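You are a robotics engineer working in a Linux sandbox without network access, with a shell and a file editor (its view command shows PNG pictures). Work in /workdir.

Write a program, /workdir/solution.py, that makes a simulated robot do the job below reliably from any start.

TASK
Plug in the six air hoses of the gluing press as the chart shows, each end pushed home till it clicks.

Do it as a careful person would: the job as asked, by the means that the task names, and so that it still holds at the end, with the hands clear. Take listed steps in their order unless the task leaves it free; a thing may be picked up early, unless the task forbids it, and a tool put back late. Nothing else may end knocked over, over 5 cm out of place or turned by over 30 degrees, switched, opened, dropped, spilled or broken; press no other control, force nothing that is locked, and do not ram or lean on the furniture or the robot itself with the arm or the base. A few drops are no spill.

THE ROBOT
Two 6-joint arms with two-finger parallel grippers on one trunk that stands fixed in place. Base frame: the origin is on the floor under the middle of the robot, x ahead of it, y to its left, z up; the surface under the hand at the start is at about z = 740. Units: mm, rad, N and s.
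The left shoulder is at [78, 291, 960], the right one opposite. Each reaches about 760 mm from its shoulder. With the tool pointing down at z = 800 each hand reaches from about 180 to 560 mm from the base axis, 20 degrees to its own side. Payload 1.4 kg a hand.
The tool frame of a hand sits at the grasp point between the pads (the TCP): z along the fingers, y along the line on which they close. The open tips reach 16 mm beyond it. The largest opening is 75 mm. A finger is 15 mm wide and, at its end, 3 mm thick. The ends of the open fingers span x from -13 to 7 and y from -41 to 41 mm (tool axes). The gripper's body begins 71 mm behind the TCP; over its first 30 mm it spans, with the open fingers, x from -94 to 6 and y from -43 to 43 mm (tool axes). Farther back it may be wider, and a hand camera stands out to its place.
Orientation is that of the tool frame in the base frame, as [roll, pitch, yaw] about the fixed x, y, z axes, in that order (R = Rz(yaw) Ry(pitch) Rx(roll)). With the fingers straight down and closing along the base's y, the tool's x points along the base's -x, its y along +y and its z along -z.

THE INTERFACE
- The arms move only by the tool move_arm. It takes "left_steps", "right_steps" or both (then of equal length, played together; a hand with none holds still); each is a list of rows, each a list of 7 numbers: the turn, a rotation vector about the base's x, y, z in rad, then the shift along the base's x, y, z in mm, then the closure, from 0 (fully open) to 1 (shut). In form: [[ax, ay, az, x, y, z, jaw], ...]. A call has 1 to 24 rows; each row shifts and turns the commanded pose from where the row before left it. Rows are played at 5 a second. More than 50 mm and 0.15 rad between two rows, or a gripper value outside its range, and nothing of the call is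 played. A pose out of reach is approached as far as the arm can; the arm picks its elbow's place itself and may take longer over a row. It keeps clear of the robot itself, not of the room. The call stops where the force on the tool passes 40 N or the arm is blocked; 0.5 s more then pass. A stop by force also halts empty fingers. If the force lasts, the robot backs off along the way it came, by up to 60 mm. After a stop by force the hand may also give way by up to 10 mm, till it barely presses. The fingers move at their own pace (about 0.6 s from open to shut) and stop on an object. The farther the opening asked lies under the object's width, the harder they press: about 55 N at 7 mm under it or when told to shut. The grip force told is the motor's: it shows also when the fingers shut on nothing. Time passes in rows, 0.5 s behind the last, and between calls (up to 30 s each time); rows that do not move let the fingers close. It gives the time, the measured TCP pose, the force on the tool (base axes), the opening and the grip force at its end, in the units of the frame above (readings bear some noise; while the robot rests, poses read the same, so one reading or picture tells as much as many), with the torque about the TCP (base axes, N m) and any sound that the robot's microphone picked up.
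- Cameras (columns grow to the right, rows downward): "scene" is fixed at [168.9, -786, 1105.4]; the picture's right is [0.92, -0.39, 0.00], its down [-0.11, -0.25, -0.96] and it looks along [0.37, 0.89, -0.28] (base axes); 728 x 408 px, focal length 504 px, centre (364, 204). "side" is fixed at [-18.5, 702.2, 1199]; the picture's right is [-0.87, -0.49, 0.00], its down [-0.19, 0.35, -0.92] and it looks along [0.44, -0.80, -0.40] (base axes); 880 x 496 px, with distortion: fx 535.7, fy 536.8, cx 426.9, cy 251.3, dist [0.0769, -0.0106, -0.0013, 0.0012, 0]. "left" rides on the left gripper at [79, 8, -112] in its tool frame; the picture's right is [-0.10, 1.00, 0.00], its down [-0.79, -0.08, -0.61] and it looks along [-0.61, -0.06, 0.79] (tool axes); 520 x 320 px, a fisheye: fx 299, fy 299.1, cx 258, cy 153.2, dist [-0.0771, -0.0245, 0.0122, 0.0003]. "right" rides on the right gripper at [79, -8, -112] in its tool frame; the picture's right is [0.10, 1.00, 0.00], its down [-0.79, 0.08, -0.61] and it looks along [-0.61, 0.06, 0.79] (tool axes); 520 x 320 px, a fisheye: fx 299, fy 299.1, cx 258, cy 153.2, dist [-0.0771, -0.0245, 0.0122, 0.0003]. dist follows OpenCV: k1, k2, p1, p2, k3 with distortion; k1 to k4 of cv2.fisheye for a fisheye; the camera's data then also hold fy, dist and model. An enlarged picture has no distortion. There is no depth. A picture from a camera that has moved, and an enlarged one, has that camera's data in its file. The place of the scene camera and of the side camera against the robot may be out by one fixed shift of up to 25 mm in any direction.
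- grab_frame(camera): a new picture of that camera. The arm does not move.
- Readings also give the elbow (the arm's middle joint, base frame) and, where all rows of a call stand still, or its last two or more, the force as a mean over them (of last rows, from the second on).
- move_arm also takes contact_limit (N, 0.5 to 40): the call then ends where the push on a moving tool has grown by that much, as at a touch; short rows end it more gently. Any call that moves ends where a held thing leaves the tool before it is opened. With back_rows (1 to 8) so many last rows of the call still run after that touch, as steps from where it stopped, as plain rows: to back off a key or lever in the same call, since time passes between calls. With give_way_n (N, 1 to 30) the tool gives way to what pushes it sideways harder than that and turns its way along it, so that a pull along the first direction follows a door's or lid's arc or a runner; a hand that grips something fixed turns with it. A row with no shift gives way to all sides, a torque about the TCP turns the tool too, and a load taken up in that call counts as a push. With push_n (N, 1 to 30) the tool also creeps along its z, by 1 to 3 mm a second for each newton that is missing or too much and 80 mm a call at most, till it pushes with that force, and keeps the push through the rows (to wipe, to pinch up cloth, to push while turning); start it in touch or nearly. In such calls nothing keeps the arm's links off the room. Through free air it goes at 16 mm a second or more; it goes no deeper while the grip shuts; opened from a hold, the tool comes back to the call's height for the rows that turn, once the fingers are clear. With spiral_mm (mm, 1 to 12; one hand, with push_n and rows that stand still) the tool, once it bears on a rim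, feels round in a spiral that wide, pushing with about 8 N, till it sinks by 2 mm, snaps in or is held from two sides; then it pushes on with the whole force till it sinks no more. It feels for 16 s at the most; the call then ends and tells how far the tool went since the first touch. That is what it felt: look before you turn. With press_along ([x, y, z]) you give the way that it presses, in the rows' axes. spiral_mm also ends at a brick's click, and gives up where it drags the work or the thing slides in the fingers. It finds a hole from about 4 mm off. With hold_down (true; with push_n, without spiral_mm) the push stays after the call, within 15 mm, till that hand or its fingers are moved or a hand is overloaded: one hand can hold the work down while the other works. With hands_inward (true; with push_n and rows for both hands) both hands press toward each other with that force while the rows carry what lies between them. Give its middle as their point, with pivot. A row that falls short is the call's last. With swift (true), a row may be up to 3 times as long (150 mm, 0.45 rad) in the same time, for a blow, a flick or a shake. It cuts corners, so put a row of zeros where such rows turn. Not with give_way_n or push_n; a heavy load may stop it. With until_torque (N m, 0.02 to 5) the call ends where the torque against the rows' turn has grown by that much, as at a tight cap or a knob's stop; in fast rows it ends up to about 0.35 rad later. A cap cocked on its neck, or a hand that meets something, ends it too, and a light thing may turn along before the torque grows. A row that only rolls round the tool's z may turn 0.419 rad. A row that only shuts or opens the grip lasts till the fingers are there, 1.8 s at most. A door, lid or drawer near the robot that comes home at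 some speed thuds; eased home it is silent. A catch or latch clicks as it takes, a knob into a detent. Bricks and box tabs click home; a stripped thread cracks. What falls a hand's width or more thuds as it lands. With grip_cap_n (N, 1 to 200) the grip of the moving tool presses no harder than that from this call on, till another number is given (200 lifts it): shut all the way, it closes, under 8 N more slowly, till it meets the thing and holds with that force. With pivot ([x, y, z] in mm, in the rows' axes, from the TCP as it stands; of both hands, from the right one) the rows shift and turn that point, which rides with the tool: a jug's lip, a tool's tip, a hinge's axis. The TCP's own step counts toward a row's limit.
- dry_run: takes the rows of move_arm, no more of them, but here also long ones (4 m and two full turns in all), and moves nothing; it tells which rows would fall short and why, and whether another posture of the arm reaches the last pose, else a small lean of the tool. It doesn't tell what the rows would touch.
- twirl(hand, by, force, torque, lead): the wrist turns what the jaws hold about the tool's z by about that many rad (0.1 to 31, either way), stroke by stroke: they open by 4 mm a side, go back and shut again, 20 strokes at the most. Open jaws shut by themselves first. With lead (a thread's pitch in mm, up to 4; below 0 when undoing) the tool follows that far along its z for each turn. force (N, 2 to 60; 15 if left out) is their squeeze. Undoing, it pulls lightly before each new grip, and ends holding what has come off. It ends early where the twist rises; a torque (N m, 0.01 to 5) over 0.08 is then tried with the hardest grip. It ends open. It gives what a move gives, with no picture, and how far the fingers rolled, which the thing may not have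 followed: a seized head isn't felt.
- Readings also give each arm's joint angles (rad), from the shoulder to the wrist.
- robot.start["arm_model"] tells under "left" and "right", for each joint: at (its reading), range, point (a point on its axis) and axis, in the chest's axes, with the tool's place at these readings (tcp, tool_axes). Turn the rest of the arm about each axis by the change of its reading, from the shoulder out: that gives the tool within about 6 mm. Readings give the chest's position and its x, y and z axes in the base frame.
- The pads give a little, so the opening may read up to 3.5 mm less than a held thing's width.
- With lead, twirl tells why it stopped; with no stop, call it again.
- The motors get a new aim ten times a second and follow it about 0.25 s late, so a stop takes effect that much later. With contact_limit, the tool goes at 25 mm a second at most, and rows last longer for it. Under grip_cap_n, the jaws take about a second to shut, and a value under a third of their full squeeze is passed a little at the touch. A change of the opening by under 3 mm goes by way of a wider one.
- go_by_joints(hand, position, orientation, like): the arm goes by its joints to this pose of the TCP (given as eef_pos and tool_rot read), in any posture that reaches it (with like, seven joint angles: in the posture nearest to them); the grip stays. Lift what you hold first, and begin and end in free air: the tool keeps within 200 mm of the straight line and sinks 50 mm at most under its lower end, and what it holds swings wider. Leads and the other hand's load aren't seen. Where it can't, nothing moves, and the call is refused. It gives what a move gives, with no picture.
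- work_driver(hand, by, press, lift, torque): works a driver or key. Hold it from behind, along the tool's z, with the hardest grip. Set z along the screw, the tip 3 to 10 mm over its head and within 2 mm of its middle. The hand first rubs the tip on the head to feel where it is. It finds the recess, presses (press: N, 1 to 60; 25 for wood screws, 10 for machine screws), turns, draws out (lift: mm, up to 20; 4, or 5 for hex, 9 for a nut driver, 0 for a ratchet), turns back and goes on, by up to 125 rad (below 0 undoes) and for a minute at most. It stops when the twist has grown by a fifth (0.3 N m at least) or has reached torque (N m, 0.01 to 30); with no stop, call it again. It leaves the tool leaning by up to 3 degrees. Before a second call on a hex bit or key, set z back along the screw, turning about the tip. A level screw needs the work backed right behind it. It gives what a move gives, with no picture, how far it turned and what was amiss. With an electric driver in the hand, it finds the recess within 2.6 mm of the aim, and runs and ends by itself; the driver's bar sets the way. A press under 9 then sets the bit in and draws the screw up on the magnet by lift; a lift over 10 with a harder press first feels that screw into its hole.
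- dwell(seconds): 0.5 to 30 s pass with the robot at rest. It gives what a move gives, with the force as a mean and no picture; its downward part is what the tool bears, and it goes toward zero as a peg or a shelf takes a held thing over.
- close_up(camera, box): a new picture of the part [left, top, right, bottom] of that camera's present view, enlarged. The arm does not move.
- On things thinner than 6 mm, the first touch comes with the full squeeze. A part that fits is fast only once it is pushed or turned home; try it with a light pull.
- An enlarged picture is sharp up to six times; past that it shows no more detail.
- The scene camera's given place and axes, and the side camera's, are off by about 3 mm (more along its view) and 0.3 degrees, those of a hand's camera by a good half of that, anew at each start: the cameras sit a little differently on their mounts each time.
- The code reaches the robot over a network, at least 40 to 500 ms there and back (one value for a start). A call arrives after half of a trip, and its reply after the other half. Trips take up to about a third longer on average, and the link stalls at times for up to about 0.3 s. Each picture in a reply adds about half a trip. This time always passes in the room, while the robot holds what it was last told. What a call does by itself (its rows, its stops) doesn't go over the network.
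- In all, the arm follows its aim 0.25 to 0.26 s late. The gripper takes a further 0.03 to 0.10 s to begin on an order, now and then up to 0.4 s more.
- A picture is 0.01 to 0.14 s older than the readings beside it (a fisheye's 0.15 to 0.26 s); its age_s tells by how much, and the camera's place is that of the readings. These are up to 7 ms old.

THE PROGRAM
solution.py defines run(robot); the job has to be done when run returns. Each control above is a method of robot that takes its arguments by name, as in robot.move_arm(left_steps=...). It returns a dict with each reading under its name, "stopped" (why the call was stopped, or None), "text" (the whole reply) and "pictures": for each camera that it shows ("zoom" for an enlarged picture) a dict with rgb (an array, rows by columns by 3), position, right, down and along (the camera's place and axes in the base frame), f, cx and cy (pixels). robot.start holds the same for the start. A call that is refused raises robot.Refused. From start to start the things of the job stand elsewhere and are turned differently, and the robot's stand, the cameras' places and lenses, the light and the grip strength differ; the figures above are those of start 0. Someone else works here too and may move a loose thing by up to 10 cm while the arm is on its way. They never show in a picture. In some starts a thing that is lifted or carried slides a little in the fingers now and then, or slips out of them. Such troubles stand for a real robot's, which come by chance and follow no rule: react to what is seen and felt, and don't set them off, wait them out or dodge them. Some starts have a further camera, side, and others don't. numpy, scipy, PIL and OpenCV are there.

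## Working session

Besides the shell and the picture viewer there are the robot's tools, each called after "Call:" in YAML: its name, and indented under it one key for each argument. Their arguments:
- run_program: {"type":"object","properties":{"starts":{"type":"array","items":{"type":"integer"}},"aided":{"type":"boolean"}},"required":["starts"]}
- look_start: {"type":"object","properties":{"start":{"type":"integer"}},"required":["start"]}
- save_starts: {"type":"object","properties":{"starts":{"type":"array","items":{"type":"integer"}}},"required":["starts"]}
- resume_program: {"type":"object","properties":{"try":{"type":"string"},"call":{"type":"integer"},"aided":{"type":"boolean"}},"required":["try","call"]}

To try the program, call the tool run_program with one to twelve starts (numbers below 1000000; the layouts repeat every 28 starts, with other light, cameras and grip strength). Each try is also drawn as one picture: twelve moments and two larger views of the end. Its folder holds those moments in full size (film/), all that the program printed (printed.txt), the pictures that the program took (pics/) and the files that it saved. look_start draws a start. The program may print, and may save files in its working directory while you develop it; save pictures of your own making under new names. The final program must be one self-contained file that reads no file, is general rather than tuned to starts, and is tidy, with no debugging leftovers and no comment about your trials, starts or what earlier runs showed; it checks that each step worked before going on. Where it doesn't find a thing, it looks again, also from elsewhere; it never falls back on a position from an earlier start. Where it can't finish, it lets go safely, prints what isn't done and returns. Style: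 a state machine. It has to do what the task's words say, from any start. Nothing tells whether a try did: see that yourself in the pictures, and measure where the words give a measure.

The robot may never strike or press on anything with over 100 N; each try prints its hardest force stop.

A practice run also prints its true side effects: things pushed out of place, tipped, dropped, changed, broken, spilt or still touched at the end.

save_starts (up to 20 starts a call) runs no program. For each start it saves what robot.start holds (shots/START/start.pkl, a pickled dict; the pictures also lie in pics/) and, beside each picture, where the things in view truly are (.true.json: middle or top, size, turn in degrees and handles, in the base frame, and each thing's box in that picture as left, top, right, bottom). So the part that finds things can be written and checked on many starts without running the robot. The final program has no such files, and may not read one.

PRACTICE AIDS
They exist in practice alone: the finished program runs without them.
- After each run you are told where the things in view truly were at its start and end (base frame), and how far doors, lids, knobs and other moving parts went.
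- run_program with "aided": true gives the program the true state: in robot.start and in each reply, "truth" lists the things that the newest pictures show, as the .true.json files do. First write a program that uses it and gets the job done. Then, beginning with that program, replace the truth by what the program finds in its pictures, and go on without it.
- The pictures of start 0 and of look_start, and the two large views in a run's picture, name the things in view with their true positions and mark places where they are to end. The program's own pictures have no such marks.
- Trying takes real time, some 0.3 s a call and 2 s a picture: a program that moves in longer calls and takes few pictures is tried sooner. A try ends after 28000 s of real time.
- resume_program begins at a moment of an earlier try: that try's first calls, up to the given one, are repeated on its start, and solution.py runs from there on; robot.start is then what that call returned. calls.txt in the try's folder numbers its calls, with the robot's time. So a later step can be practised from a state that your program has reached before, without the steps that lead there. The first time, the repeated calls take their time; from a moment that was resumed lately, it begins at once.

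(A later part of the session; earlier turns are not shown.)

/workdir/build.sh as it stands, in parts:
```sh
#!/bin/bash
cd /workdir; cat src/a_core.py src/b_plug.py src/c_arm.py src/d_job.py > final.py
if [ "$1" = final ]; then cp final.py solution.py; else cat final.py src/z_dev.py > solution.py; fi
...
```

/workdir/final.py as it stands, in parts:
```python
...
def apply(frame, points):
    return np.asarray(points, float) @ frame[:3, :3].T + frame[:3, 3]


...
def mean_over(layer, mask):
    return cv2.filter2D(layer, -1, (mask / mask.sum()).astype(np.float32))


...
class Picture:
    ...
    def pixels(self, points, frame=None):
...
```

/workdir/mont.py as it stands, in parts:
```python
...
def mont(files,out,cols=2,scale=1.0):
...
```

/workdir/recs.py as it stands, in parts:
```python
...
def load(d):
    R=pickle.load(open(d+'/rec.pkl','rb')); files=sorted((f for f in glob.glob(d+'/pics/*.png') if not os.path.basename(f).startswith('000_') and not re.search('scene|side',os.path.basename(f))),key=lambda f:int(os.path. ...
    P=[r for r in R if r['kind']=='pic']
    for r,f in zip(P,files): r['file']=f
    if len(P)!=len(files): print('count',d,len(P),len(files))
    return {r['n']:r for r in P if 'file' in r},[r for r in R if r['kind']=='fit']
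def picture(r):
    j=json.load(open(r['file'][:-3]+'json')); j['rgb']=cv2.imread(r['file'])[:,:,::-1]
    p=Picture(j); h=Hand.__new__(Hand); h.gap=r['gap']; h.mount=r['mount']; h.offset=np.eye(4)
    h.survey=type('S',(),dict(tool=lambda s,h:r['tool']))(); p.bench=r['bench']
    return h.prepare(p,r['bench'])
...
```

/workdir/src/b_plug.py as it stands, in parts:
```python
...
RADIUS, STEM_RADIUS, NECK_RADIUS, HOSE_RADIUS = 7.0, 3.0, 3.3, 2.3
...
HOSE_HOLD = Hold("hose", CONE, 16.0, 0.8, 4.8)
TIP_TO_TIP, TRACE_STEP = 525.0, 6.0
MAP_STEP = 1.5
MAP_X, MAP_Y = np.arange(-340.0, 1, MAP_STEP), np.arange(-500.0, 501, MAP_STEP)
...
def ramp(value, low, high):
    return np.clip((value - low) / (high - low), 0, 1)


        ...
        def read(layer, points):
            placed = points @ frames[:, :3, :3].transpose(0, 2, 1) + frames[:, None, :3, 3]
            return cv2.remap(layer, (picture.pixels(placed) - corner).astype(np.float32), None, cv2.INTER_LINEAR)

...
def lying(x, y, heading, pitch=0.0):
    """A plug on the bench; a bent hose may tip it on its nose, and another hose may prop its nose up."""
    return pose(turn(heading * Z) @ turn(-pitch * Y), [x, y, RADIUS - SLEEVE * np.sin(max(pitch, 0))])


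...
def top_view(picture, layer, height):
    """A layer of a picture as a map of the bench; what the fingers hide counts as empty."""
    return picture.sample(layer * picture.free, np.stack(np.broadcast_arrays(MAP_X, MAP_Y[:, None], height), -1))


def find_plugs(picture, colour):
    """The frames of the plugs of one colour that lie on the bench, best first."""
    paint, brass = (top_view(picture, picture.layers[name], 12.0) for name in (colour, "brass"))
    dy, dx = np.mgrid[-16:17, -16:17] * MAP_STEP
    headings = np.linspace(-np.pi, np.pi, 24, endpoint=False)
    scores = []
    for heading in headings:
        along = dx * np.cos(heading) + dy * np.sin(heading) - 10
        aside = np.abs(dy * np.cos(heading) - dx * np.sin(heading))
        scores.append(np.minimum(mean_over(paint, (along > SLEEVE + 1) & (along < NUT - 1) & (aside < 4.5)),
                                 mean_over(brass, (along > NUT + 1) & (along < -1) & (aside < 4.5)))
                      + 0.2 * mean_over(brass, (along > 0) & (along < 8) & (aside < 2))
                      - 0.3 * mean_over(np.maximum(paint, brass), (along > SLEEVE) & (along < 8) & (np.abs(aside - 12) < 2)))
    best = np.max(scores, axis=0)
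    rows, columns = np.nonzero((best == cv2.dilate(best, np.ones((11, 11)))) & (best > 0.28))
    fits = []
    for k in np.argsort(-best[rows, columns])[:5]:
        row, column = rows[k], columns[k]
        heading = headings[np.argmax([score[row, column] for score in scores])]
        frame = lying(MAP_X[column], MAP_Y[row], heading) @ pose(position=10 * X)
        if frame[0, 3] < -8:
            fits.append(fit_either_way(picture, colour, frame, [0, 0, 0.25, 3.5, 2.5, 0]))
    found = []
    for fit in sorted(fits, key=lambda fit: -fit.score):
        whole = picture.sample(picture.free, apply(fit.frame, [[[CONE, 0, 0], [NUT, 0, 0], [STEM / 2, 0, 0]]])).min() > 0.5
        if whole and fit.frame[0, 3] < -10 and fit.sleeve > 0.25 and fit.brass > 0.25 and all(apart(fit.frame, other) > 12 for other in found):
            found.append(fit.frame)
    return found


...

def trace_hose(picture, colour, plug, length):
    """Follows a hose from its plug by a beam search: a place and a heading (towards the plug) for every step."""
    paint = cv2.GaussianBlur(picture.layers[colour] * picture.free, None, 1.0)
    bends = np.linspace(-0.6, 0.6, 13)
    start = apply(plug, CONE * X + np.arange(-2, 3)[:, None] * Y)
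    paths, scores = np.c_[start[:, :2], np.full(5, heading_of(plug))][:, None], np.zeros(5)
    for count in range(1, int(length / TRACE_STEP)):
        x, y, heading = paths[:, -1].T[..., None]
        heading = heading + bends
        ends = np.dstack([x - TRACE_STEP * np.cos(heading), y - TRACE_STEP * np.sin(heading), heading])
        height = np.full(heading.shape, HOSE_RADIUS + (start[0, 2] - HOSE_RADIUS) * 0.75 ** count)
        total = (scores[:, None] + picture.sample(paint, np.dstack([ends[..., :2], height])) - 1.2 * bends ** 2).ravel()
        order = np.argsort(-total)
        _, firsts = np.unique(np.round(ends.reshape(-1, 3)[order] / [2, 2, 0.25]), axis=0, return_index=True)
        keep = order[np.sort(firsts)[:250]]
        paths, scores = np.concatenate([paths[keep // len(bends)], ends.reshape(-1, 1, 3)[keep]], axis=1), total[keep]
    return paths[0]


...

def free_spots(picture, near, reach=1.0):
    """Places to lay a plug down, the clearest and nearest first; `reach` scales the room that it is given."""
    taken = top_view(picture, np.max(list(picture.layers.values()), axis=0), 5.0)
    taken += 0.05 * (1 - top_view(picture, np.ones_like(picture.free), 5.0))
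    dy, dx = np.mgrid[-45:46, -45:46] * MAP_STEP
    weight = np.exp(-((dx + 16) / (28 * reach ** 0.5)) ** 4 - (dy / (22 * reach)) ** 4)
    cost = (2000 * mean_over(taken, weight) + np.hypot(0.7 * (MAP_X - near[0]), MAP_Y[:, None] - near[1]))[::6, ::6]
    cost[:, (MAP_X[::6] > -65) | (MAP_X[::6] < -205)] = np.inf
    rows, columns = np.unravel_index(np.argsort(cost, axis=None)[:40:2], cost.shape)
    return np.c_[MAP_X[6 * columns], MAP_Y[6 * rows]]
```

View /workdir/start0/pics/000_side.png

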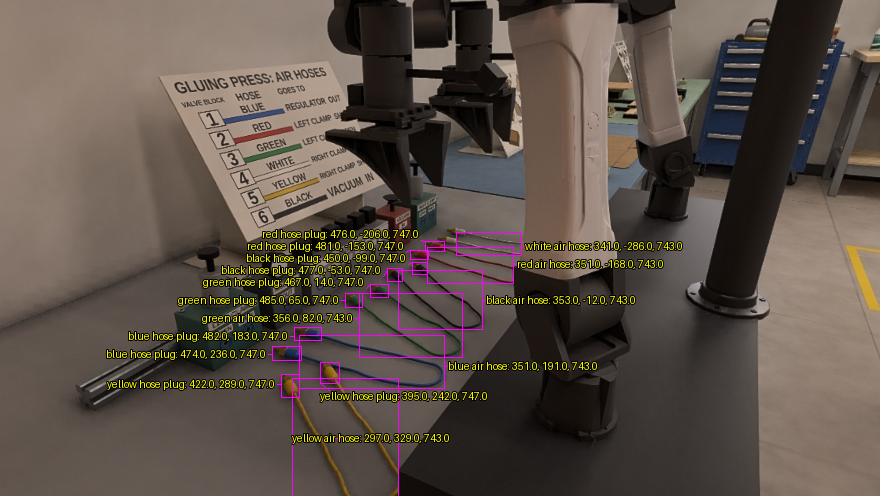

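```bash
cd /workdir; cat recs.py; cat v_trace.py; cat seq.py; cat mont.py; ls runs; nproc
```

```text
import pickle,glob,json,re,os,cv2,numpy as np,importlib,sys
from final import *
from mont import mont
np.set_printoptions(precision=1,suppress=True,linewidth=200)
def load(d):
    R=pickle.load(open(d+'/rec.pkl','rb')); files=sorted((f for f in glob.glob(d+'/pics/*.png') if not os.path.basename(f).startswith('000_') and not re.search('scene|side',os.path.basename(f))),key=lambda f:int(os.path.basename(f).split('_')[0]))
    P=[r for r in R if r['kind']=='pic']
    for r,f in zip(P,files): r['file']=f
    if len(P)!=len(files): print('count',d,len(P),len(files))
    return {r['n']:r for r in P if 'file' in r},[r for r in R if r['kind']=='fit']
def picture(r):
    j=json.load(open(r['file'][:-3]+'json')); j['rgb']=cv2.imread(r['file'])[:,:,::-1]
    p=Picture(j); h=Hand.__new__(Hand); h.gap=r['gap']; h.mount=r['mount']; h.offset=np.eye(4)
    h.survey=type('S',(),dict(tool=lambda s,h:r['tool']))(); p.bench=r['bench']
    return h.prepare(p,r['bench'])
def true_plugs(r,colour):
    out=[]
    for t in r['truth'] or []:
        if t['name']==colour+' hose plug':
            f=pose(turn(np.radians(t['yaw']+90)*Z)@turn(np.radians(90-t['tilt'])*Y),np.array(t['centre'])-[536,-10,740]); out.append(f@pose(position=8.5*X))
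    return out
def tile(p,frame,size=200,half=30,text='',gain=1.3,draw=True):
    c=p.pixels(apply(frame,MIDDLE)); sc=p.focal[0]/np.linalg.norm(frame[:3,3]-p.frame[:3,3]); k=size/(2*half*sc)
    M=np.float32([[k,0,size/2-k*c[0]],[0,k,size/2-k*c[1]]])
    src=np.clip(p.rgb[:,:,::-1]*gain,0,255).astype(np.uint8)
    if k<.7: src=cv2.GaussianBlur(src,None,.4/k)
    im=cv2.warpAffine(src,M,(size,size),flags=cv2.INTER_CUBIC)
    if draw:
        for u in (p.pixels(apply(frame,plug_outline(frame,p.frame[:3,3])[0]))-c)*k+size/2: cv2.circle(im,(int(u[0]*16),int(u[1]*16)),10,(255,0,255),-1,cv2.LINE_AA,4)
    for i,t in enumerate(text.split('\n')): cv2.putText(im,t,(2,11+12*i),0,0.38,(0,255,255))
    return im
def view(r,scale=1,text=''):
    im=cv2.imread(r['file']); im=np.clip(im*min(2,125/np.median(im)),0,255).astype(np.uint8)[::-1,::-1].copy()
    cv2.putText(im,f"{r['n']} {r['state']} {r['port']} {text}",(2,14),0,.5,(0,255,255)); return cv2.resize(im,None,fx=scale,fy=scale,interpolation=cv2.INTER_AREA)
from recs import *
import time
ims=[]
for d in sys.argv[1:]:
    P,F=load(d); done=set()
    for n,r in P.items():
        col=r.get('colour') or {'valve 2':'red','valve 5':'yellow','left clamp open':'green','valve 4':'white','valve 6':'black'}.get(r['port'])
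        if r['zoom'] or r['state']!='find_plug' or col in done or col not in os.environ.get('C','red yellow').split(): continue
        done.add(col); p=picture(r); im=np.clip(p.rgb[:,:,::-1]*min(2,125/np.median(p.rgb)),0,255).astype(np.uint8); im=cv2.resize(im,None,fx=1,fy=1)
        for plug in find_plugs(p,col)[:2]:
            tr=trace_hose(p,col,plug,240); sh,cr=judge_hose(p,col,tr)
            for u,s,c in zip(p.pixels(np.c_[tr[:,:2],np.full(len(tr),2.3)]),sh,cr):
                cv2.circle(im,(int(u[0]*16),int(u[1]*16)),20,(255,255,0) if s>.4 and c<5 else (255,0,255) if s>.4 else (0,0,0),-1,cv2.LINE_AA,4)
        for u in p.pixels([[-290,y,0] for y in range(-450,451,30)]): cv2.circle(im,(int(u[0]),int(u[1])),1,(0,255,0),-1)
        im=im[::-1,::-1][110:].copy(); cv2.putText(im,f'{d[-2:]} {n} {col}',(2,14),0,.5,(0,255,255)); ims.append(im)
mont(ims[:18],'tmp/a.png',3,1)
import sys,re
for d in sys.argv[1:]:
    print('==',d); line=''
    for l in open(d+'/log.txt'):
        m=re.match(r'([A-Z_]+) (.*) (\w+) try (\d+) t=(\d+) n=(\d+)',l)
        if m:
            st=m[1]
            if st=='CHOOSE_END': 
                if line and (not line.endswith('plan hover pick_up carry line_up push*') or '-v' in sys.argv): print(line)
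                line=''; continue
            if not line: line=f'{m[2]} {m[3]} #{m[4]} t{m[5]} n{m[6]}:'
            line+=' '+st.lower()
        elif 'snap' in l and l.startswith('   '): line+='*'
        elif 'stopped' in l and 'changed by as much' not in l: line+='!'
        elif l.startswith(('END','TIME')): print(line,'\n',l.strip()[:110])
import sys,cv2,numpy as np
def mont(files,out,cols=2,scale=1.0):
    ims=[cv2.imread(f) if isinstance(f,str) else f for f in files]
    ims=[cv2.resize(i,None,fx=scale,fy=scale,interpolation=cv2.INTER_CUBIC if scale>1 else cv2.INTER_AREA) for i in ims if i is not None]
    h=max(i.shape[0] for i in ims); w=max(i.shape[1] for i in ims)
    rows=(len(ims)+cols-1)//cols
    M=np.zeros((rows*h,cols*w,3),np.uint8)
    for k,i in enumerate(ims):
        M[k//cols*h:k//cols*h+i.shape[0],k%cols*w:k%cols*w+i.shape[1]]=i
    cv2.imwrite(out,M)
if __name__=='__main__':
    mont(sys.argv[4:],sys.argv[1],int(sys.argv[2]),float(sys.argv[3]))
003_start20
004_start0
005_start0
005_start17
005_start23
006_start23
007_start8
008_start23
009_start23
010_start23
011_start28
011_start31
011_start38
011_start45
012_start28
012_start31
012_start38
012_start45
013_start12
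013_start2
013_start20
013_start5
013_start6
013_start7
014_start58
014_start61
014_start63
014_start68
014_start74
014_start76
014_start78
014_start79
2
```

```bash
cd /workdir; python3 seq.py runs/014_* | cut -c1-170 | grep -v -E '^(valve 2|valve 5|left clamp shut|right clamp shut)' | head -90; cat src/x_exp.py | head -50; cat t_reach.py
```

```text
== runs/014_start58
None None #0 t0 n0: get_bearings
valve 3 green #1 t121 n80: find_plug plan plan_relay hover pick_up relay let_go
left clamp open green #1 t267 n199: find_plug plan plan_relay hover pick_up relay let_go
valve 4 white #1 t333 n250: find_plug plan plan_relay hover pick_up relay let_go
 END open [] {'vacuum in': 1, 'valve 6': 1, 'valve 3': 2, 'valve 1': 1, 'regulator out': 1, 'left clamp open': 
== runs/014_start61
None None #0 t0 n0: get_bearings
valve 3 green #1 t116 n76: find_plug plan plan_relay hover pick_up relay let_go
valve 1 blue #1 t182 n135: find_plug plan plan_relay hover pick_up relay let_go
 END open [] {'vacuum in': 1, 'valve 6': 1, 'valve 3': 2, 'valve 1': 2, 'regulator out': 1, 'left clamp open': 
== runs/014_start63
None None #0 t0 n0: get_bearings
 END open ['valve 5', 'right clamp shut'] {'vacuum in': 1, 'valve 6': 1, 'valve 3': 1, 'valve 1': 1, 'regulator
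== runs/014_start68
None None #0 t0 n0: get_bearings
left clamp open green #1 t263 n180: find_plug plan plan_relay hover pick_up relay let_go
left clamp open green #2 t296 n203: find_plug plan hover
left clamp open green #3 t309 n215: find_plug plan hover pick_up carry line_up push line_up push line_up push line_up take_anew relay let_go
left clamp open green #4 t413 n303: find_plug plan plan_relay hover
left clamp open green #5 t428 n316: find_plug plan plan_relay hover
left clamp open green #6 t444 n329: find_plug plan plan_relay hover pick_up relay let_go
left clamp open green #7 t982 n672: inspect
valve 4 white #2 t1007 n697: find_plug plan plan_relay hover pick_up relay let_go
valve 4 white #3 t1042 n717: find_plug plan plan_relay hover pick_up relay let_go
valve 4 white #4 t1075 n740: find_plug plan plan_relay hover pick_up relay let_go
valve 4 white #5 t1131 n784: find_plug plan plan_relay hover pick_up relay let_go
valve 4 white #6 t1211 n839: inspect finish 
 END open [] {'vacuum in': 1, 'valve 6': 1, 'valve 3': 1, 'valve 1': 1, 'regulator out': 1, 'left clamp open': 
== runs/014_start74
None None #0 t0 n0: get_bearings
valve 3 green #1 t114 n77: find_plug plan plan_relay hover pick_up relay let_go
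 END open [] {'vacuum in': 1, 'valve 6': 1, 'valve 3': 2, 'valve 1': 1, 'regulator out': 1, 'left clamp open': 
== runs/014_start76
None None #0 t0 n0: get_bearings
left clamp open green #1 t261 n175: find_plug plan plan_relay hover pick_up relay let_go
valve 4 white #1 t332 n225: find_plug plan plan_relay hover pick_up relay let_go
valve 4 white #2 t366 n248: find_plug plan plan_relay hover pick_up relay let_go
valve 3 green #2 t1044 n704: find_plug plan plan_relay hover
valve 3 green #3 t1125 n760: find_plug plan plan_relay hover pick_up relay let_go
valve 3 green #4 t1173 n789: find_plug plan plan_relay hover
valve 3 green #5 t1198 n806: find_plug plan plan_relay hover pick_up relay let_go
valve 3 green #6 t1255 n846: find_plug plan plan_relay hover pick_up
left clamp open green #3 t1292 n872: find_plug plan plan_relay hover pick_up
left clamp open green #4 t1322 n894: find_plug plan plan_relay hover
left clamp open green #5 t1345 n914: find_plug plan plan_relay hover
left clamp open green #6 t1360 n926: find_plug plan plan_relay hover pick_up relay let_go
valve 3 green #7 t1397 n950: find_plug 
 TIME
valve 3 green #7 t1397 n950: find_plug 
 END open ['right clamp shut', 'valve 3', 'left clamp open'] {'vacuum in': 1, 'valve 6': 1, 'valve 3': 7, 'valv
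== runs/014_start78
None None #0 t0 n0: get_bearings
left clamp open green #1 t231 n183: find_plug plan hover pick_up carry line_up push line_up push*
 TIME
 END open ['right clamp shut'] {'vacuum in': 1, 'valve 6': 1, 'valve 3': 1, 'valve 1': 1, 'regulator out': 1, '
== runs/014_start79
None None #0 t0 n0: get_bearings
left clamp open green #1 t245 n180: find_plug plan plan_relay hover pick_up relay let_go
 END open ['left clamp shut', 'valve 5', 'right clamp shut'] {'vacuum in': 1, 'valve 6': 1, 'valve 3': 1, 'valv

def _shot(job):
    for c in ('scene','side'):
        if c in job.hand.robot.start['pictures']:
            r=job.hand.robot.grab_frame(camera=c)
            cv2.imwrite('x_%s_%03d.png'%(c,_S['n']),r['pictures'][c]['rgb'][:,:,::-1])
    note('  shot',_S['n'],truths(job.colour))
def _carry(self):
    hand=self.hand
    if self.port in ('valve 2','valve 5'):
        y0=hand.tool[1,3]; py=PORTS[self.port]
        def P(x,y,z,lean): return pose(tool_axes(0,np.radians(lean)),[x,y,z])
        hand.go(raised(hand.tool,60),P(-150,y0,250,60),pace=25); _shot(self)
        hand.go(P(-150,y0,480,90),pace=25); _shot(self)
        hand.go(P(-110,0,480,90),pace=20); hand.robot.dwell(seconds=2); _shot(self)
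        hand.go(P(-110,0,380,80),pace=15); _shot(self)
        hand.go(P(-160,py/2,260,65),pace=15); _shot(self)
        hand.go(P(-130,py,130,45),pace=15); _shot(self)
        hand.go(at_port(self.port, -40, 10) @ inv(self.held),pace=15); _shot(self)
    else:
        hand.travel(at_port(self.port, -40, 10) @ inv(self.held), CARRY_Z, pace=25)
    self.misses=0
    return self.line_up
_carry.__name__='carry'
Job.carry=_carry
_init=Job.__init__
def _i(self,robot):
    _init(self,robot); self.open_ports=['valve 2','left clamp shut','valve 5','right clamp shut']
Job.__init__=_i
_fp=Job.find_plug
def find_plug(self):
    r=_fp(self)
    if self.port in ('valve 2','valve 5') and self.loose[self.colour]:
        self.plug=max(self.loose[self.colour],key=lambda p:abs(p[1,3]))
    return r
Job.find_plug=find_plug
def plan(self):
    self.spot, self.grasp = None, (LEAN, 0.0)
    self.use(self.hands[int(self.port in('valve 2','right clamp shut'))])
    return self.hover if self.hand.can_reach(grip_on(self.plug)) else self.choose_end
Job.plan=plan
def finish(self):
    self.look_at(-150,-100); self.look_at(-150,100); self.park(self.hand)
Job.finish=finish
ATTEMPTS=1
from core import *
import pickle
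np.set_printoptions(precision=2,suppress=True,linewidth=200)
for s in range(0,28,3):
    d=pickle.load(open(f'shots/{s}/start.pkl','rb')); print(s,d['chest position'],d['arm_model']['left']['point'][0],d['arm_model']['right']['point'][0],d['left_eef_pos'])
d=pickle.load(open('shots/23/start.pkl','rb'))
ch=Chain(d['arm_model']['left'],np.array(d['chest position']))
P=pose(position=[536,-10,740])
q0=np.array([0.3,0.6,1.5,0.3,1.57,0])
for y in (295,255,57,19,-19,-57,-95):
    q,ok=ch.solve(P@pose(tool_axes(0,np.radians(40)),[-24,y,41]),q0); print(y,q,ok)
print('heading range at lean 40')
for x in (-50,-100,-150,-200,-250):
    row=[]
    for y in (400,300,200,100,0,-50,-100,-150):
        ok=[h for h in range(-180,180,10) if ch.solve(P@pose(tool_axes(np.radians(h),np.radians(40)),[x,y,16]),q0)[1]]
        row.append('%4d..%4d'%(min(ok),max(ok)) if ok else '     -    ')
    print(x,' '.join(row))
print('lean 0')
for x in (-50,-100,-150,-200,-250):
    row=[]
    for y in (400,300,200,100,0,-50,-100,-150):
        ok=[h for h in range(-180,180,10) if ch.solve(P@pose(tool_axes(np.radians(h),0),[x,y,16]),q0)[1]]
        row.append('%4d..%4d'%(min(ok),max(ok)) if ok else '     -    ')
    print(x,' '.join(row))
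```

```bash
cd /workdir; cp -r src src_v2b; python3 - <<'E'
s=open('src/b_plug.py').read()
a=s.index('def trace_hose'); b=s.index('def free_spots')
s=s[:a]+'''def find_hoses(picture, colour):
    """Places where a hose of one colour lies with room for the fingers: (frame facing the press, how well it shows)."""
    paint = top_view(picture, picture.layers[colour], HOSE_RADIUS)
    empty = top_view(picture, ramp(np.max(list(picture.layers.values()), axis=0), 0.65, 0.35), HOSE_RADIUS)
    headings = np.linspace(-np.pi / 2, np.pi / 2, 24, endpoint=False)
    scores = [mean_over(paint, (np.abs(along) < 11) & (aside < 1.6))
              - 8 * mean_over(1 - empty, (np.abs(along) < 13) & (np.abs(aside - 10.5) < 3.5))
              for along, aside in map(map_axes, headings)]
    best = np.max(scores, axis=0)
    peaks = (best == cv2.dilate(best, np.ones((5, 5)))) & (best > 0.3)
    return [(lying(MAP_X[column], MAP_Y[row], headings[np.argmax([score[row, column] for score in scores])]), best[row, column])
            for row, column in np.argwhere(peaks)]


'''+s[b:]
s=s.replace("TIP_TO_TIP, TRACE_STEP = 525.0, 6.0","TIP_TO_TIP = 525.0")
s=s.replace('''    dy, dx = np.mgrid[-16:17, -16:17] * MAP_STEP
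    headings = np.linspace(-np.pi, np.pi, 24, endpoint=False)
    scores = []
    for heading in headings:
        along = dx * np.cos(heading) + dy * np.sin(heading) - 10
        aside = np.abs(dy * np.cos(heading) - dx * np.sin(heading))
''','''    headings = np.linspace(-np.pi, np.pi, 24, endpoint=False)
    scores = []
    for along, aside in map(map_axes, headings):
        along -= 10
''')
s=s.replace('''def find_plugs(picture, colour):''','''def map_axes(heading):
    """For the cells round the middle of a small map, how far they lie along a heading and beside it."""
    dy, dx = np.mgrid[-16:17, -16:17] * MAP_STEP
    return dx * np.cos(heading) + dy * np.sin(heading), np.abs(dy * np.cos(heading) - dx * np.sin(heading))


def find_plugs(picture, colour):''')
s=s.replace('''def free_spots(picture, near, reach=1.0):
    """Places to lay a plug down, the clearest and nearest first; `reach` scales the room that it is given."""
    taken = top_view(picture, np.max(list(picture.layers.values()), axis=0), 5.0)
''','''def free_spots(picture, near, reach=1.0, without=None):
    """Places to lay a plug down, the clearest and nearest first; `reach` scales the room that it is given, and a
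    hose that will be out of the way doesn't count."""
    anything = np.max(list(picture.layers.values()), axis=0)
    taken = top_view(picture, anything - picture.layers.get(without, 0), 5.0)
''')
open('src/b_plug.py','w').write(s)
E
cat src/a_core.py src/b_plug.py src/c_arm.py > final.py
cat > v_trace.py <<'E'
from recs import *
import time
ims=[]
for d in sys.argv[1:]:
    P,F=load(d); done=set()
    for n,r in P.items():
        col=r.get('colour') or {'valve 2':'red','valve 5':'yellow','left clamp open':'green','valve 4':'white','valve 6':'black','valve 1':'blue'}.get(r['port'])
        if r['zoom'] or r['state'] not in os.environ.get('ST','find_plug').split() or col in done or col not in os.environ.get('C','red yellow').split(): continue
        done.add(col); p=picture(r); im=np.clip(p.rgb[:,:,::-1]*min(2,125/np.median(p.rgb)),0,255).astype(np.uint8)
        t=time.time(); H=find_hoses(p,col); t=time.time()-t
        for f,s in H:
            u=p.pixels(apply(f,[[0,-6,-4.7],[0,6,-4.7]]))
            cv2.line(im,tuple((u[0]*16).astype(int)),tuple((u[1]*16).astype(int)),(255,255,0) if s>.5 else (255,0,255),1,cv2.LINE_AA,4)
        for u in p.pixels([[-290,y,0] for y in range(-450,451,30)]): cv2.circle(im,(int(u[0]),int(u[1])),1,(0,255,0),-1)
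        im=im[::-1,::-1][110:].copy(); cv2.putText(im,f'{d[-2:]} {n} {col} {t:.2f}s',(2,14),0,.5,(0,255,255)); ims.append(im)
mont(ims[:18],'tmp/a.png',3,1)
E
C="red yellow green white black blue" python3 v_trace.py runs/014_start58 runs/014_start76 runs/014_start79
```

```text
count runs/014_start79 117 118
```

View /workdir/tmp/a.png

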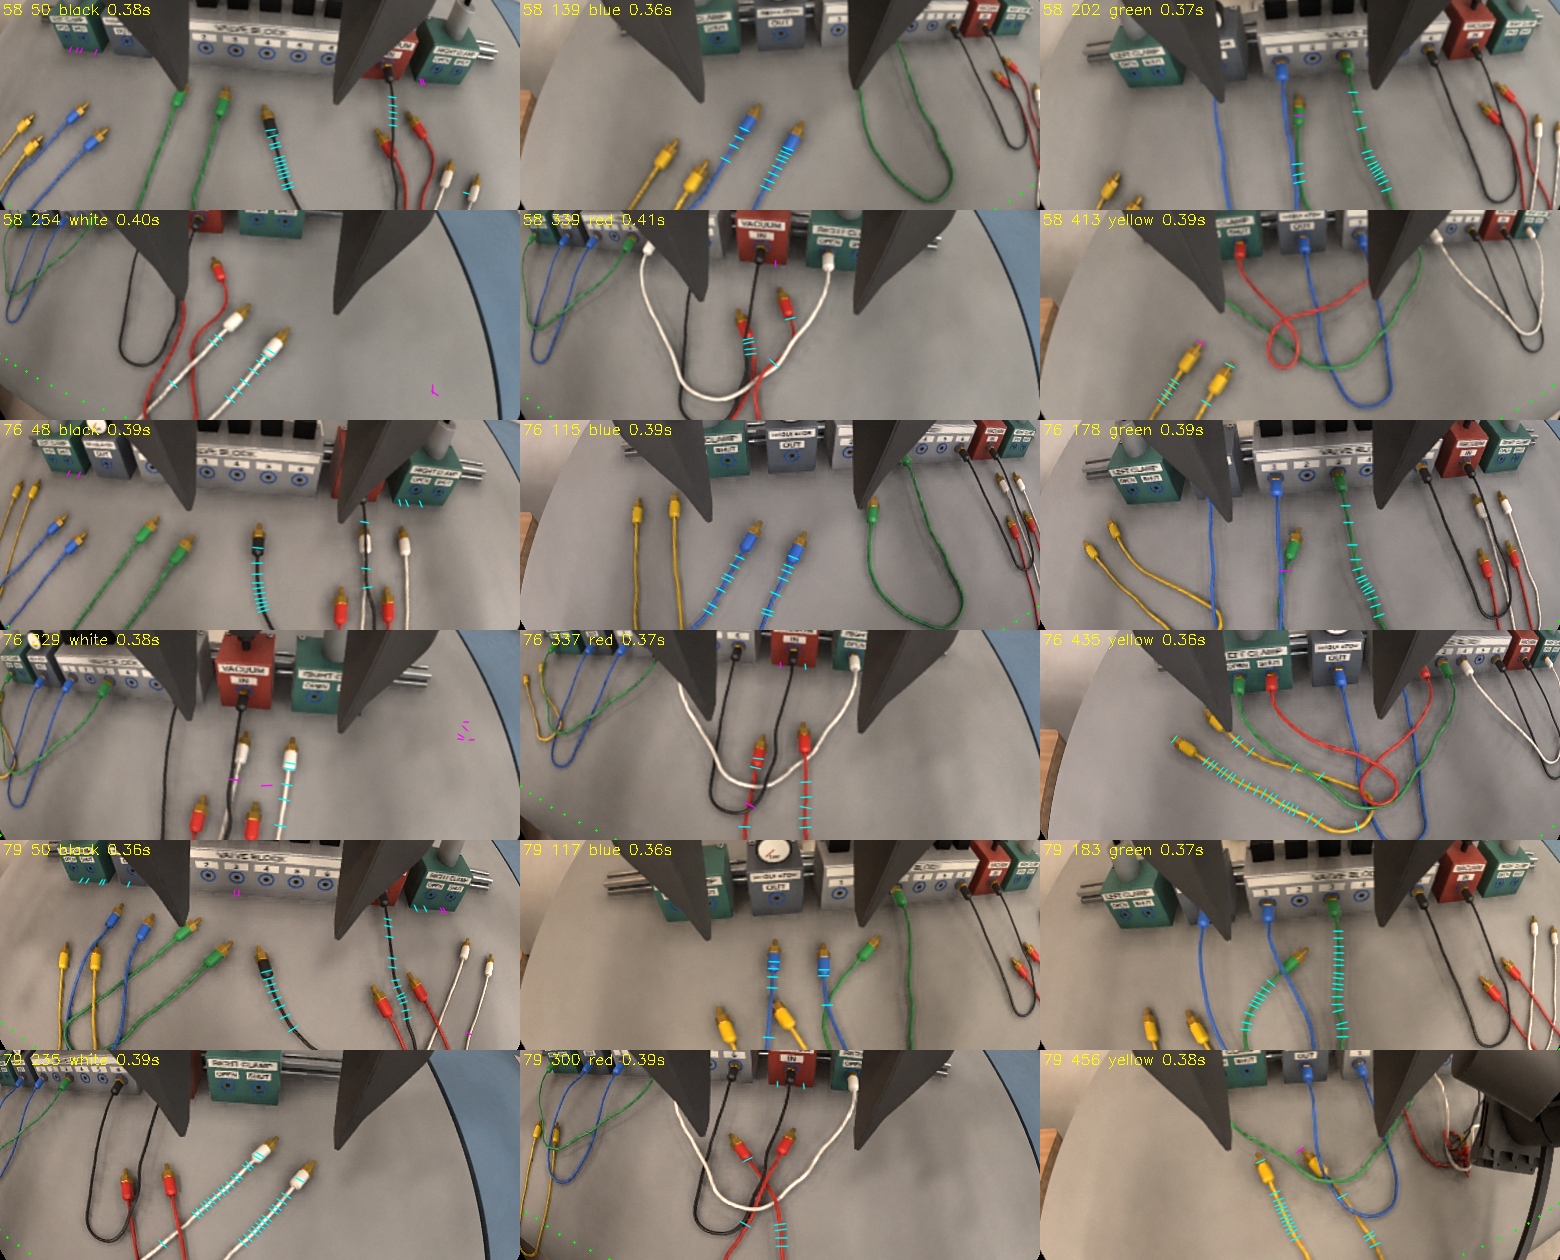

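```bash
cd /workdir; python3 - <<'E'
s=open('src/b_plug.py').read()
a=s.index('def find_hoses'); b=s.index('def free_spots')
s=s[:a]+'''def find_hoses(picture, colour):
    """Places where a hose of one colour lies with room for the fingers: (frame facing the press, how well it shows)."""
    anything = np.max(list(picture.layers.values()), axis=0)
    paint, empty, foreign = (top_view(picture, layer, HOSE_RADIUS) for layer in (
        picture.layers[colour], ramp(anything, 0.65, 0.35), ramp(anything - picture.layers[colour], 0.35, 0.65)))
    headings = np.linspace(-np.pi / 2, np.pi / 2, 24, endpoint=False)
    scores = [mean_over(paint, (np.abs(along) < 11) & (aside < 1.6))
              - 8 * mean_over(1 - empty, (np.abs(along) < 13) & (aside > 5.5) & (aside < 14))
              - 4 * mean_over(foreign, (np.abs(along) < 13) & (aside < 5.5))
              for along, aside in map(map_axes, headings)]
    best = np.max(scores, axis=0)
    peaks = (best == cv2.dilate(best, np.ones((5, 5)))) & (best > 0.35) & (MAP_X < -40)
    return [(lying(MAP_X[column], MAP_Y[row], headings[np.argmax([score[row, column] for score in scores])]), best[row, column])
            for row, column in np.argwhere(peaks)]


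'''+s[b:]
open('src/b_plug.py','w').write(s)
E
cat src/a_core.py src/b_plug.py src/c_arm.py > final.py
C="red yellow green white black blue" python3 v_trace.py runs/014_start58 runs/014_start61 runs/014_start74
```

```text
(no output)
```

View /workdir/tmp/a.png

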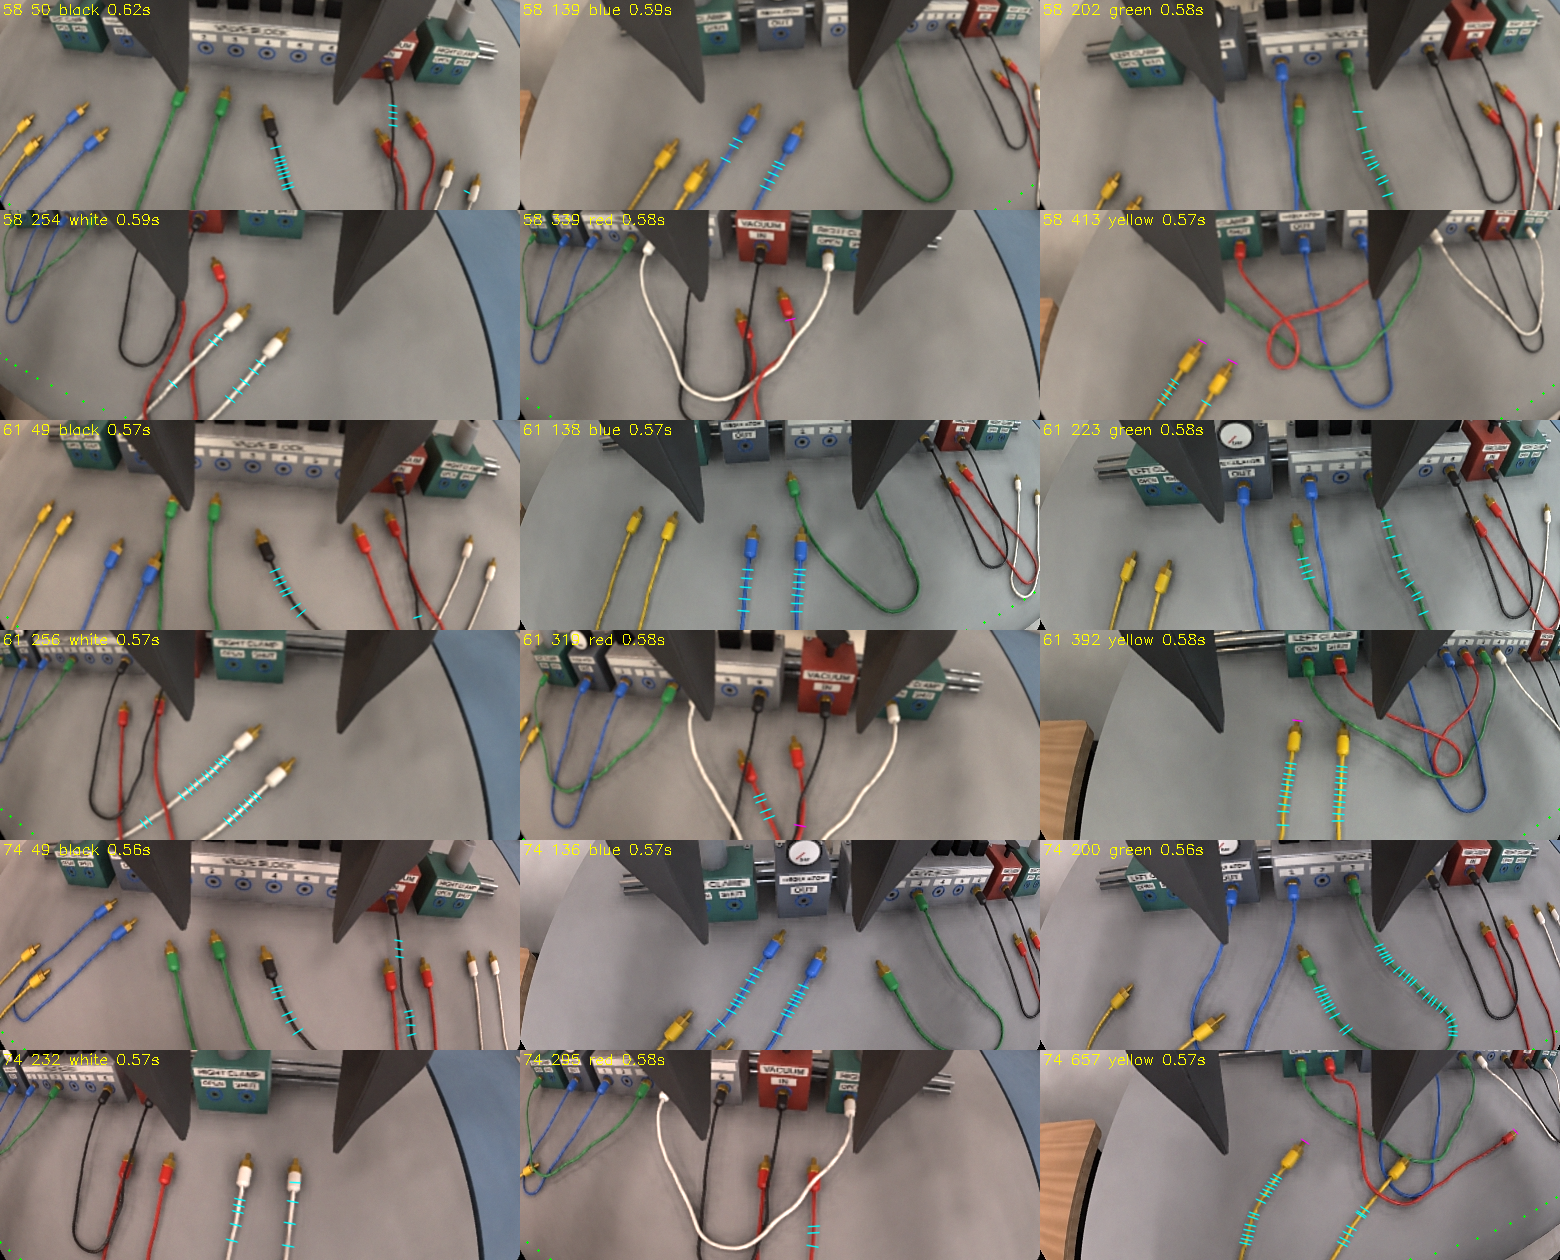

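```bash
cd /workdir; tail -42 runs/014_start79/log.txt | cut -c1-200; tail -12 runs/014_start79/calls.txt | cut -c1-260
```

```text
   448 618s r 4 [ -0.5  -0.7  23.3 -10.3 -42.4 -32.8] at [-206.    10.2   71.5] F [ 1.9  1.6 -2. ] gap 1.9  
LET_GO left clamp shut red try 6 t=618 n=448 
   450 625s r 25 [  0.   0.   0.   0.   0. -50.] at [-205.    11.1   27.5] F [-0.6 -2.4  5.9] gap 1.9  
   451 626s r 1 [0. 0. 0. 0. 0. 0.] at [-207.1   11.1   24.9] F [-0.1  0.4  1.4] gap 15.8  
   452 627s r 3 [  0.    0.2  -0.  -12.9   4.5  64.8] at [-208.    11.7   25.1] F [-0.1 -0.7  2.3] gap 15.8  
CHOOSE_END left clamp shut red try 6 t=627 n=452 
FIND_PLUG valve 5 yellow try 1 t=627 n=452 
   453 628s r 18 [  -0.4   24.6   22.7  -36.7 -431.   194.6] at [-209.2   10.8   68. ] F [ 0.7  0.5 -1.6] gap 15.8  
   454 630s l 10 [  -2.7    6.6   -0.8   13.7 -250.1  -32.5] at [-238.9  199.7  187.4] F [ 0.7 -0.4 -0.1] gap 74.6  
  look 456 left sighted True offset [-0.  -0.  -0.  -0.   0.2 -0.1]
  found 456 yellow (-137.5 238.6 7.0 h19 p0) (-136.2 183.7 7.0 h32 p0) (-230.2 139.7 7.0 h11 p0) (-205.5 216.9 7.0 h6 p0) [-138 239 7 h19 t90] [-138 184 7 h31 t90]
  fit 457 yellow (-137.5 238.6 7.0 h19 p0) -> (-137.2 238.7 7.0 h19 p0) [182  88  90  48   7] [-138 239 7 h19 t90] [-138 184 7 h31 t90]
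  fit 457 yellow (-163.1 229.9 7.0 h-161 p0) -> (-161.2 229.8 7.0 h-158 p0) [149  92  79  36  15] [-138 239 7 h19 t90] [-138 184 7 h31 t90]
  clutter [0, 29, 0]
  fit 458 yellow (-136.2 183.7 7.0 h32 p0) -> (-135.6 183.6 7.0 h32 p0) [164  67  76  47   5] [-138 239 7 h19 t90] [-138 184 7 h31 t90]
  fit 458 yellow (-159.1 169.5 7.0 h-148 p0) -> (-157.1 170.7 7.0 h-149 p0) [139  74  51  40   6] [-138 239 7 h19 t90] [-138 184 7 h31 t90]
  clutter [222, 181, 217]
  fit 459 yellow (-230.2 139.7 7.0 h11 p0) -> (-228.9 141.3 7.0 h13 p0) [71 31 36 21 10] [-138 239 7 h19 t90] [-138 184 7 h31 t90]
  fit 459 yellow (-256.7 134.5 7.0 h-169 p0) -> (-257.2 130.8 7.0 h-152 p0) [67 31 34 22 12] [-138 239 7 h19 t90] [-138 184 7 h31 t90]
  fit 460 yellow (-205.5 216.9 7.0 h6 p0) -> (-202.5 217.8 7.0 h5 p0) [66 27 34 20  6] [-138 239 7 h19 t90] [-138 184 7 h31 t90]
  fit 460 yellow (-232.3 213.8 7.0 h-174 p0) -> (-229.5 206.7 7.0 h-172 p0) [56 25 29 19  9] [-138 239 7 h19 t90] [-138 184 7 h31 t90]
PLAN valve 5 yellow try 1 t=631 n=460 
   461 636s l 8 [  -0.9    1.8    0.    -6.4 -203.5   -1.8] at [-238.9  199.6  187.5] F [-0.2  0.2  0.3] gap 74.6  
  look 463 left sighted True offset [-0.  -0.  -0.  -0.   0.2 -0.1]
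HOVER valve 5 yellow try 1 t=637 n=463 (-18.0, np.float64(0.7), 0, '(-137.2 238.7 7.0 h19 p0)', array([-205.,   49.]))
   464 640s l 8 [   4.5  -32.6   19.5   59.    23.6 -114.5] at [-177.2  223.1   70.4] F [-0.2 -0.3  1.6] gap 35.7  
  look 466 left sighted True offset [ 0.1 -0.  -0.1 -0.2 -0.1 -0.1]
  fit 467 yellow (-137.2 238.7 7.0 h19 p0) -> (-136.2 239.0 7.0 h19 p0) [184  89  71  54   7] [-138 239 7 h19 t90] [-138 184 7 h31 t90]
PICK_UP valve 5 yellow try 1 t=641 n=467 
   468 643s l 3 [  0.2  -0.1   0.1  17.3   7.5 -37.1] at [-159.2  231.9   33.9] F [-0.1 -0.9  1.5] gap 23.6  
   469 646s l 12 [  0.   0.   0.   0.   0. -24.] at [-160.6  233.3   15.2] F [-0.3 -1.5  2.8] gap 23.4  stopped in row 11 (left hand): the force on the tool changed by as much as was asked; the 
   470 647s l 1 [0. 0. 0. 0. 0. 0.] at [-161.2  232.1   15.6] F [ 0.4  0.2 -0.2] gap 14.5  
   471 649s l 6 [ -0.2   0.2   0.  -29.2 -10.7  34.6] at [-189.8  222.5   48.7] F [ 1.   1.3 -1.6] gap 14.5  
DRAW_CLEAR valve 5 yellow try 1 t=649 n=471 
   472 670s l 16 [  2.7 -55.5 -17.9  49.    6.3 484.6] at [-130.8  221.8  523.4] F [0.7 0.4 1.7] gap 14.5  
   473 673s l 13 [  -1.3    0.9   -0.2  -34.4 -172.4   -1.6] at [-163.8   49.   525.8] F [-0.1  3.1 -1.5] gap 14.5  
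   476 678s l 40 [   0.1   49.4   -2.    57.9 -155.6 -400.2] at [-170.4   41.9  457.7] F [ 0.1  1.  -1.7] gap 14.5  
CARRY valve 5 yellow try 1 t=678 n=476 
   477 680s l 24 [   0.8   47.9   -2.   105.  -106.5 -412.3] at [-170.4   41.9  457.7] F [-0.3  1.1 -0.8] gap 14.5  
LINE_UP valve 5 yellow try 1 t=680 n=477 
   478 680s l 13 [   0.9   47.9   -1.9  121.2 -106.4 -419.1] at [-170.3   41.8  457.8] F [ 0.6  2.1 -0.9] gap 14.5  
END open ['left clamp shut', 'valve 5', 'right clamp shut'] {'vacuum in': 1, 'valve 6': 1, 'valve 3': 1, 'valve 1': 1, 'regulator out': 1, 'left clamp open': 2, 'valve 4': 1, 'right clamp open': 1, 'v
469 646.0 s move_arm
470 647.1 s move_arm
471 648.9 s move_arm
472 669.7 s move_arm
473 673.0 s move_arm
474 675.6 s dwell
475 677.6 s move_arm
476 678.4 s move_arm
477 679.5 s move_arm
478 680.3 s move_arm
479 681.4 s dwell
480 681.5 s grab_frame
```

```bash
cd /workdir; grep -n -B22 '^   448 ' runs/014_start79/log.txt | cut -c1-200; ls runs/014_start79 runs/014_start79/film; python3 - <<'E'
import pickle,numpy as np
from final import *
np.set_printoptions(precision=2,suppress=True,linewidth=200)
d=pickle.load(open('shots/23/start.pkl','rb'))
for k,v in d['arm_model']['right'].items(): print(k,v)
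E
```

```text
547-CHOOSE_END left clamp shut red try 5 t=596 n=431 
548-FIND_PLUG left clamp shut red try 6 t=596 n=431 
549-   432 600s r 9 [  8.   30.2  34.6 -29.6 -39.1 114.3] at [-182.6  -20.5  183.2] F [-2.5 -2.5 -0.7] gap 74.7  
550-  look 434 right sighted True offset [ 0.   0.  -0.1  0.2  0.   0.1]
551-  found 434 red (-94.8 -21.6 7.0 h-34 p0) [-18 57 32 h181 t89] [-114 -14 14 h149 t83]
552-  fit 435 red (-94.8 -21.6 7.0 h-34 p0) -> (-93.7 -21.4 7.0 h-33 p0) [172  92  65  49   9] [-18 57 32 h181 t89] [-114 -14 14 h149 t83]
553-  clutter [253, 190, 167]
554-PLAN left clamp shut red try 6 t=601 n=435 
555-PLAN_RELAY left clamp shut red try 6 t=601 n=435 
556-   436 603s r 3 [ 0.3  1.   0.2 -7.6 -0.5  1.2] at [-189.6  -21.7  184.4] F [-2.5 -2.1 -1.3] gap 74.7  
557-  look 438 right sighted True offset [ 0.1 -0.   0.2 -0.2 -1.1  0.1]
558-HOVER left clamp shut red try 6 t=604 n=438 (-42.0, np.float64(0.7), 0, '(-93.7 -21.4 7.0 h-33 p0)', None)
559-   439 608s r 9 [  -8.6  -30.1  -34.3   36.3   40.  -116. ] at [-152.3   19.1   70.9] F [-0.8 -0.7  1.1] gap 35.6  
560-  look 441 right sighted True offset [-0.2  0.2  0.2  0.1 -0.2  0.7]
561-  fit 442 red (-93.7 -21.4 7.0 h-33 p0) -> (-91.5 -27.3 7.0 h-36 p0) [91 51 12 36 18] [-18 57 32 h181 t89] [-114 -14 14 h149 t83]
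562-PICK_UP left clamp shut red try 6 t=609 n=442 
563-   443 611s r 4 [ -0.7  -1.1  -0.3  17.  -14.4 -37.9] at [-136.5    3.7   33.5] F [-2.4 -0.3  3. ] gap 14.9  
564-   444 613s r 12 [  0.   0.   0.   0.   0. -24.] at [-135.3    2.    24.3] F [-1.2  0.7  4.8] gap 14.9  stopped in row 9 (right hand): the force on the tool changed by as much as was asked; the 
565-   445 614s r 1 [0. 0. 0. 0. 0. 0.] at [-134.8    1.9   24.9] F [-0.6  2.   4.2] gap 2.0  
566-   446 616s r 7 [  0.2   0.6  -0.1 -47.3  30.1  32.4] at [-179.7   29.4   55.3] F [ 0.  -1.4 -1.6] gap 1.9  
567-RELAY left clamp shut red try 6 t=616 n=446 (-169.0 -32.0 7.0 h-0 p0)
568-   447 618s r 9 [  0.3  -0.6  33.4 -89.4 -59.4  -2.1] at [-205.5   10.4   71.3] F [ 2.3 -0.8 -0.7] gap 1.9  
569:   448 618s r 4 [ -0.5  -0.7  23.3 -10.3 -42.4 -32.8] at [-206.    10.2   71.5] F [ 1.9  1.6 -2. ] gap 1.9  
runs/014_start79:
calls.txt
film
film.png
log.txt
pics
printed.txt
rec.pkl
solution.py

runs/014_start79/film:
00_0s.png
01_42s.png
02_81s.png
03_103s.png
04_130s.png
05_165s.png
06_230s.png
07_287s.png
08_356s.png
09_442s.png
10_608s.png
11_682s.png
at [0.50632, 0.21572, 0.0, 1.49627, 1.42175, 1.56399, 0.50283]
range [[-2.58309, 3.01942], [-1.53589, 2.05949], [0.0, 0.0], [0.03491, 3.05433], [-1.53589, 1.53589], [0.03491, 3.10669], [-2.05949, 2.05949]]
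point [[60.0, -300.0, -40.9], [77.5, -290.3, 0.0], [77.5, -290.3, 0.0], [126.9, -262.9, 257.9], [346.4, -141.1, 282.8], [381.5, -121.7, 209.1], [347.0, -140.5, 173.5]]
axis [[0.0, 0.0, 1.0], [-0.485, 0.8745, 0.0], [0.0, 0.0, 0.0], [-0.485, 0.8745, 0.0], [-0.485, 0.8745, 0.0], [-0.8745, -0.485, -0.0076], [0.0034, 0.0097, -0.9999]]
slides [False, False, False, False, False, False, False]
tcp [303.5, -139.4, 42.3]
tool_axes [[-1.0, -0.0037, -0.0034], [-0.0037, 0.9999, 0.0096], [0.0034, 0.0097, -0.9999]]
```

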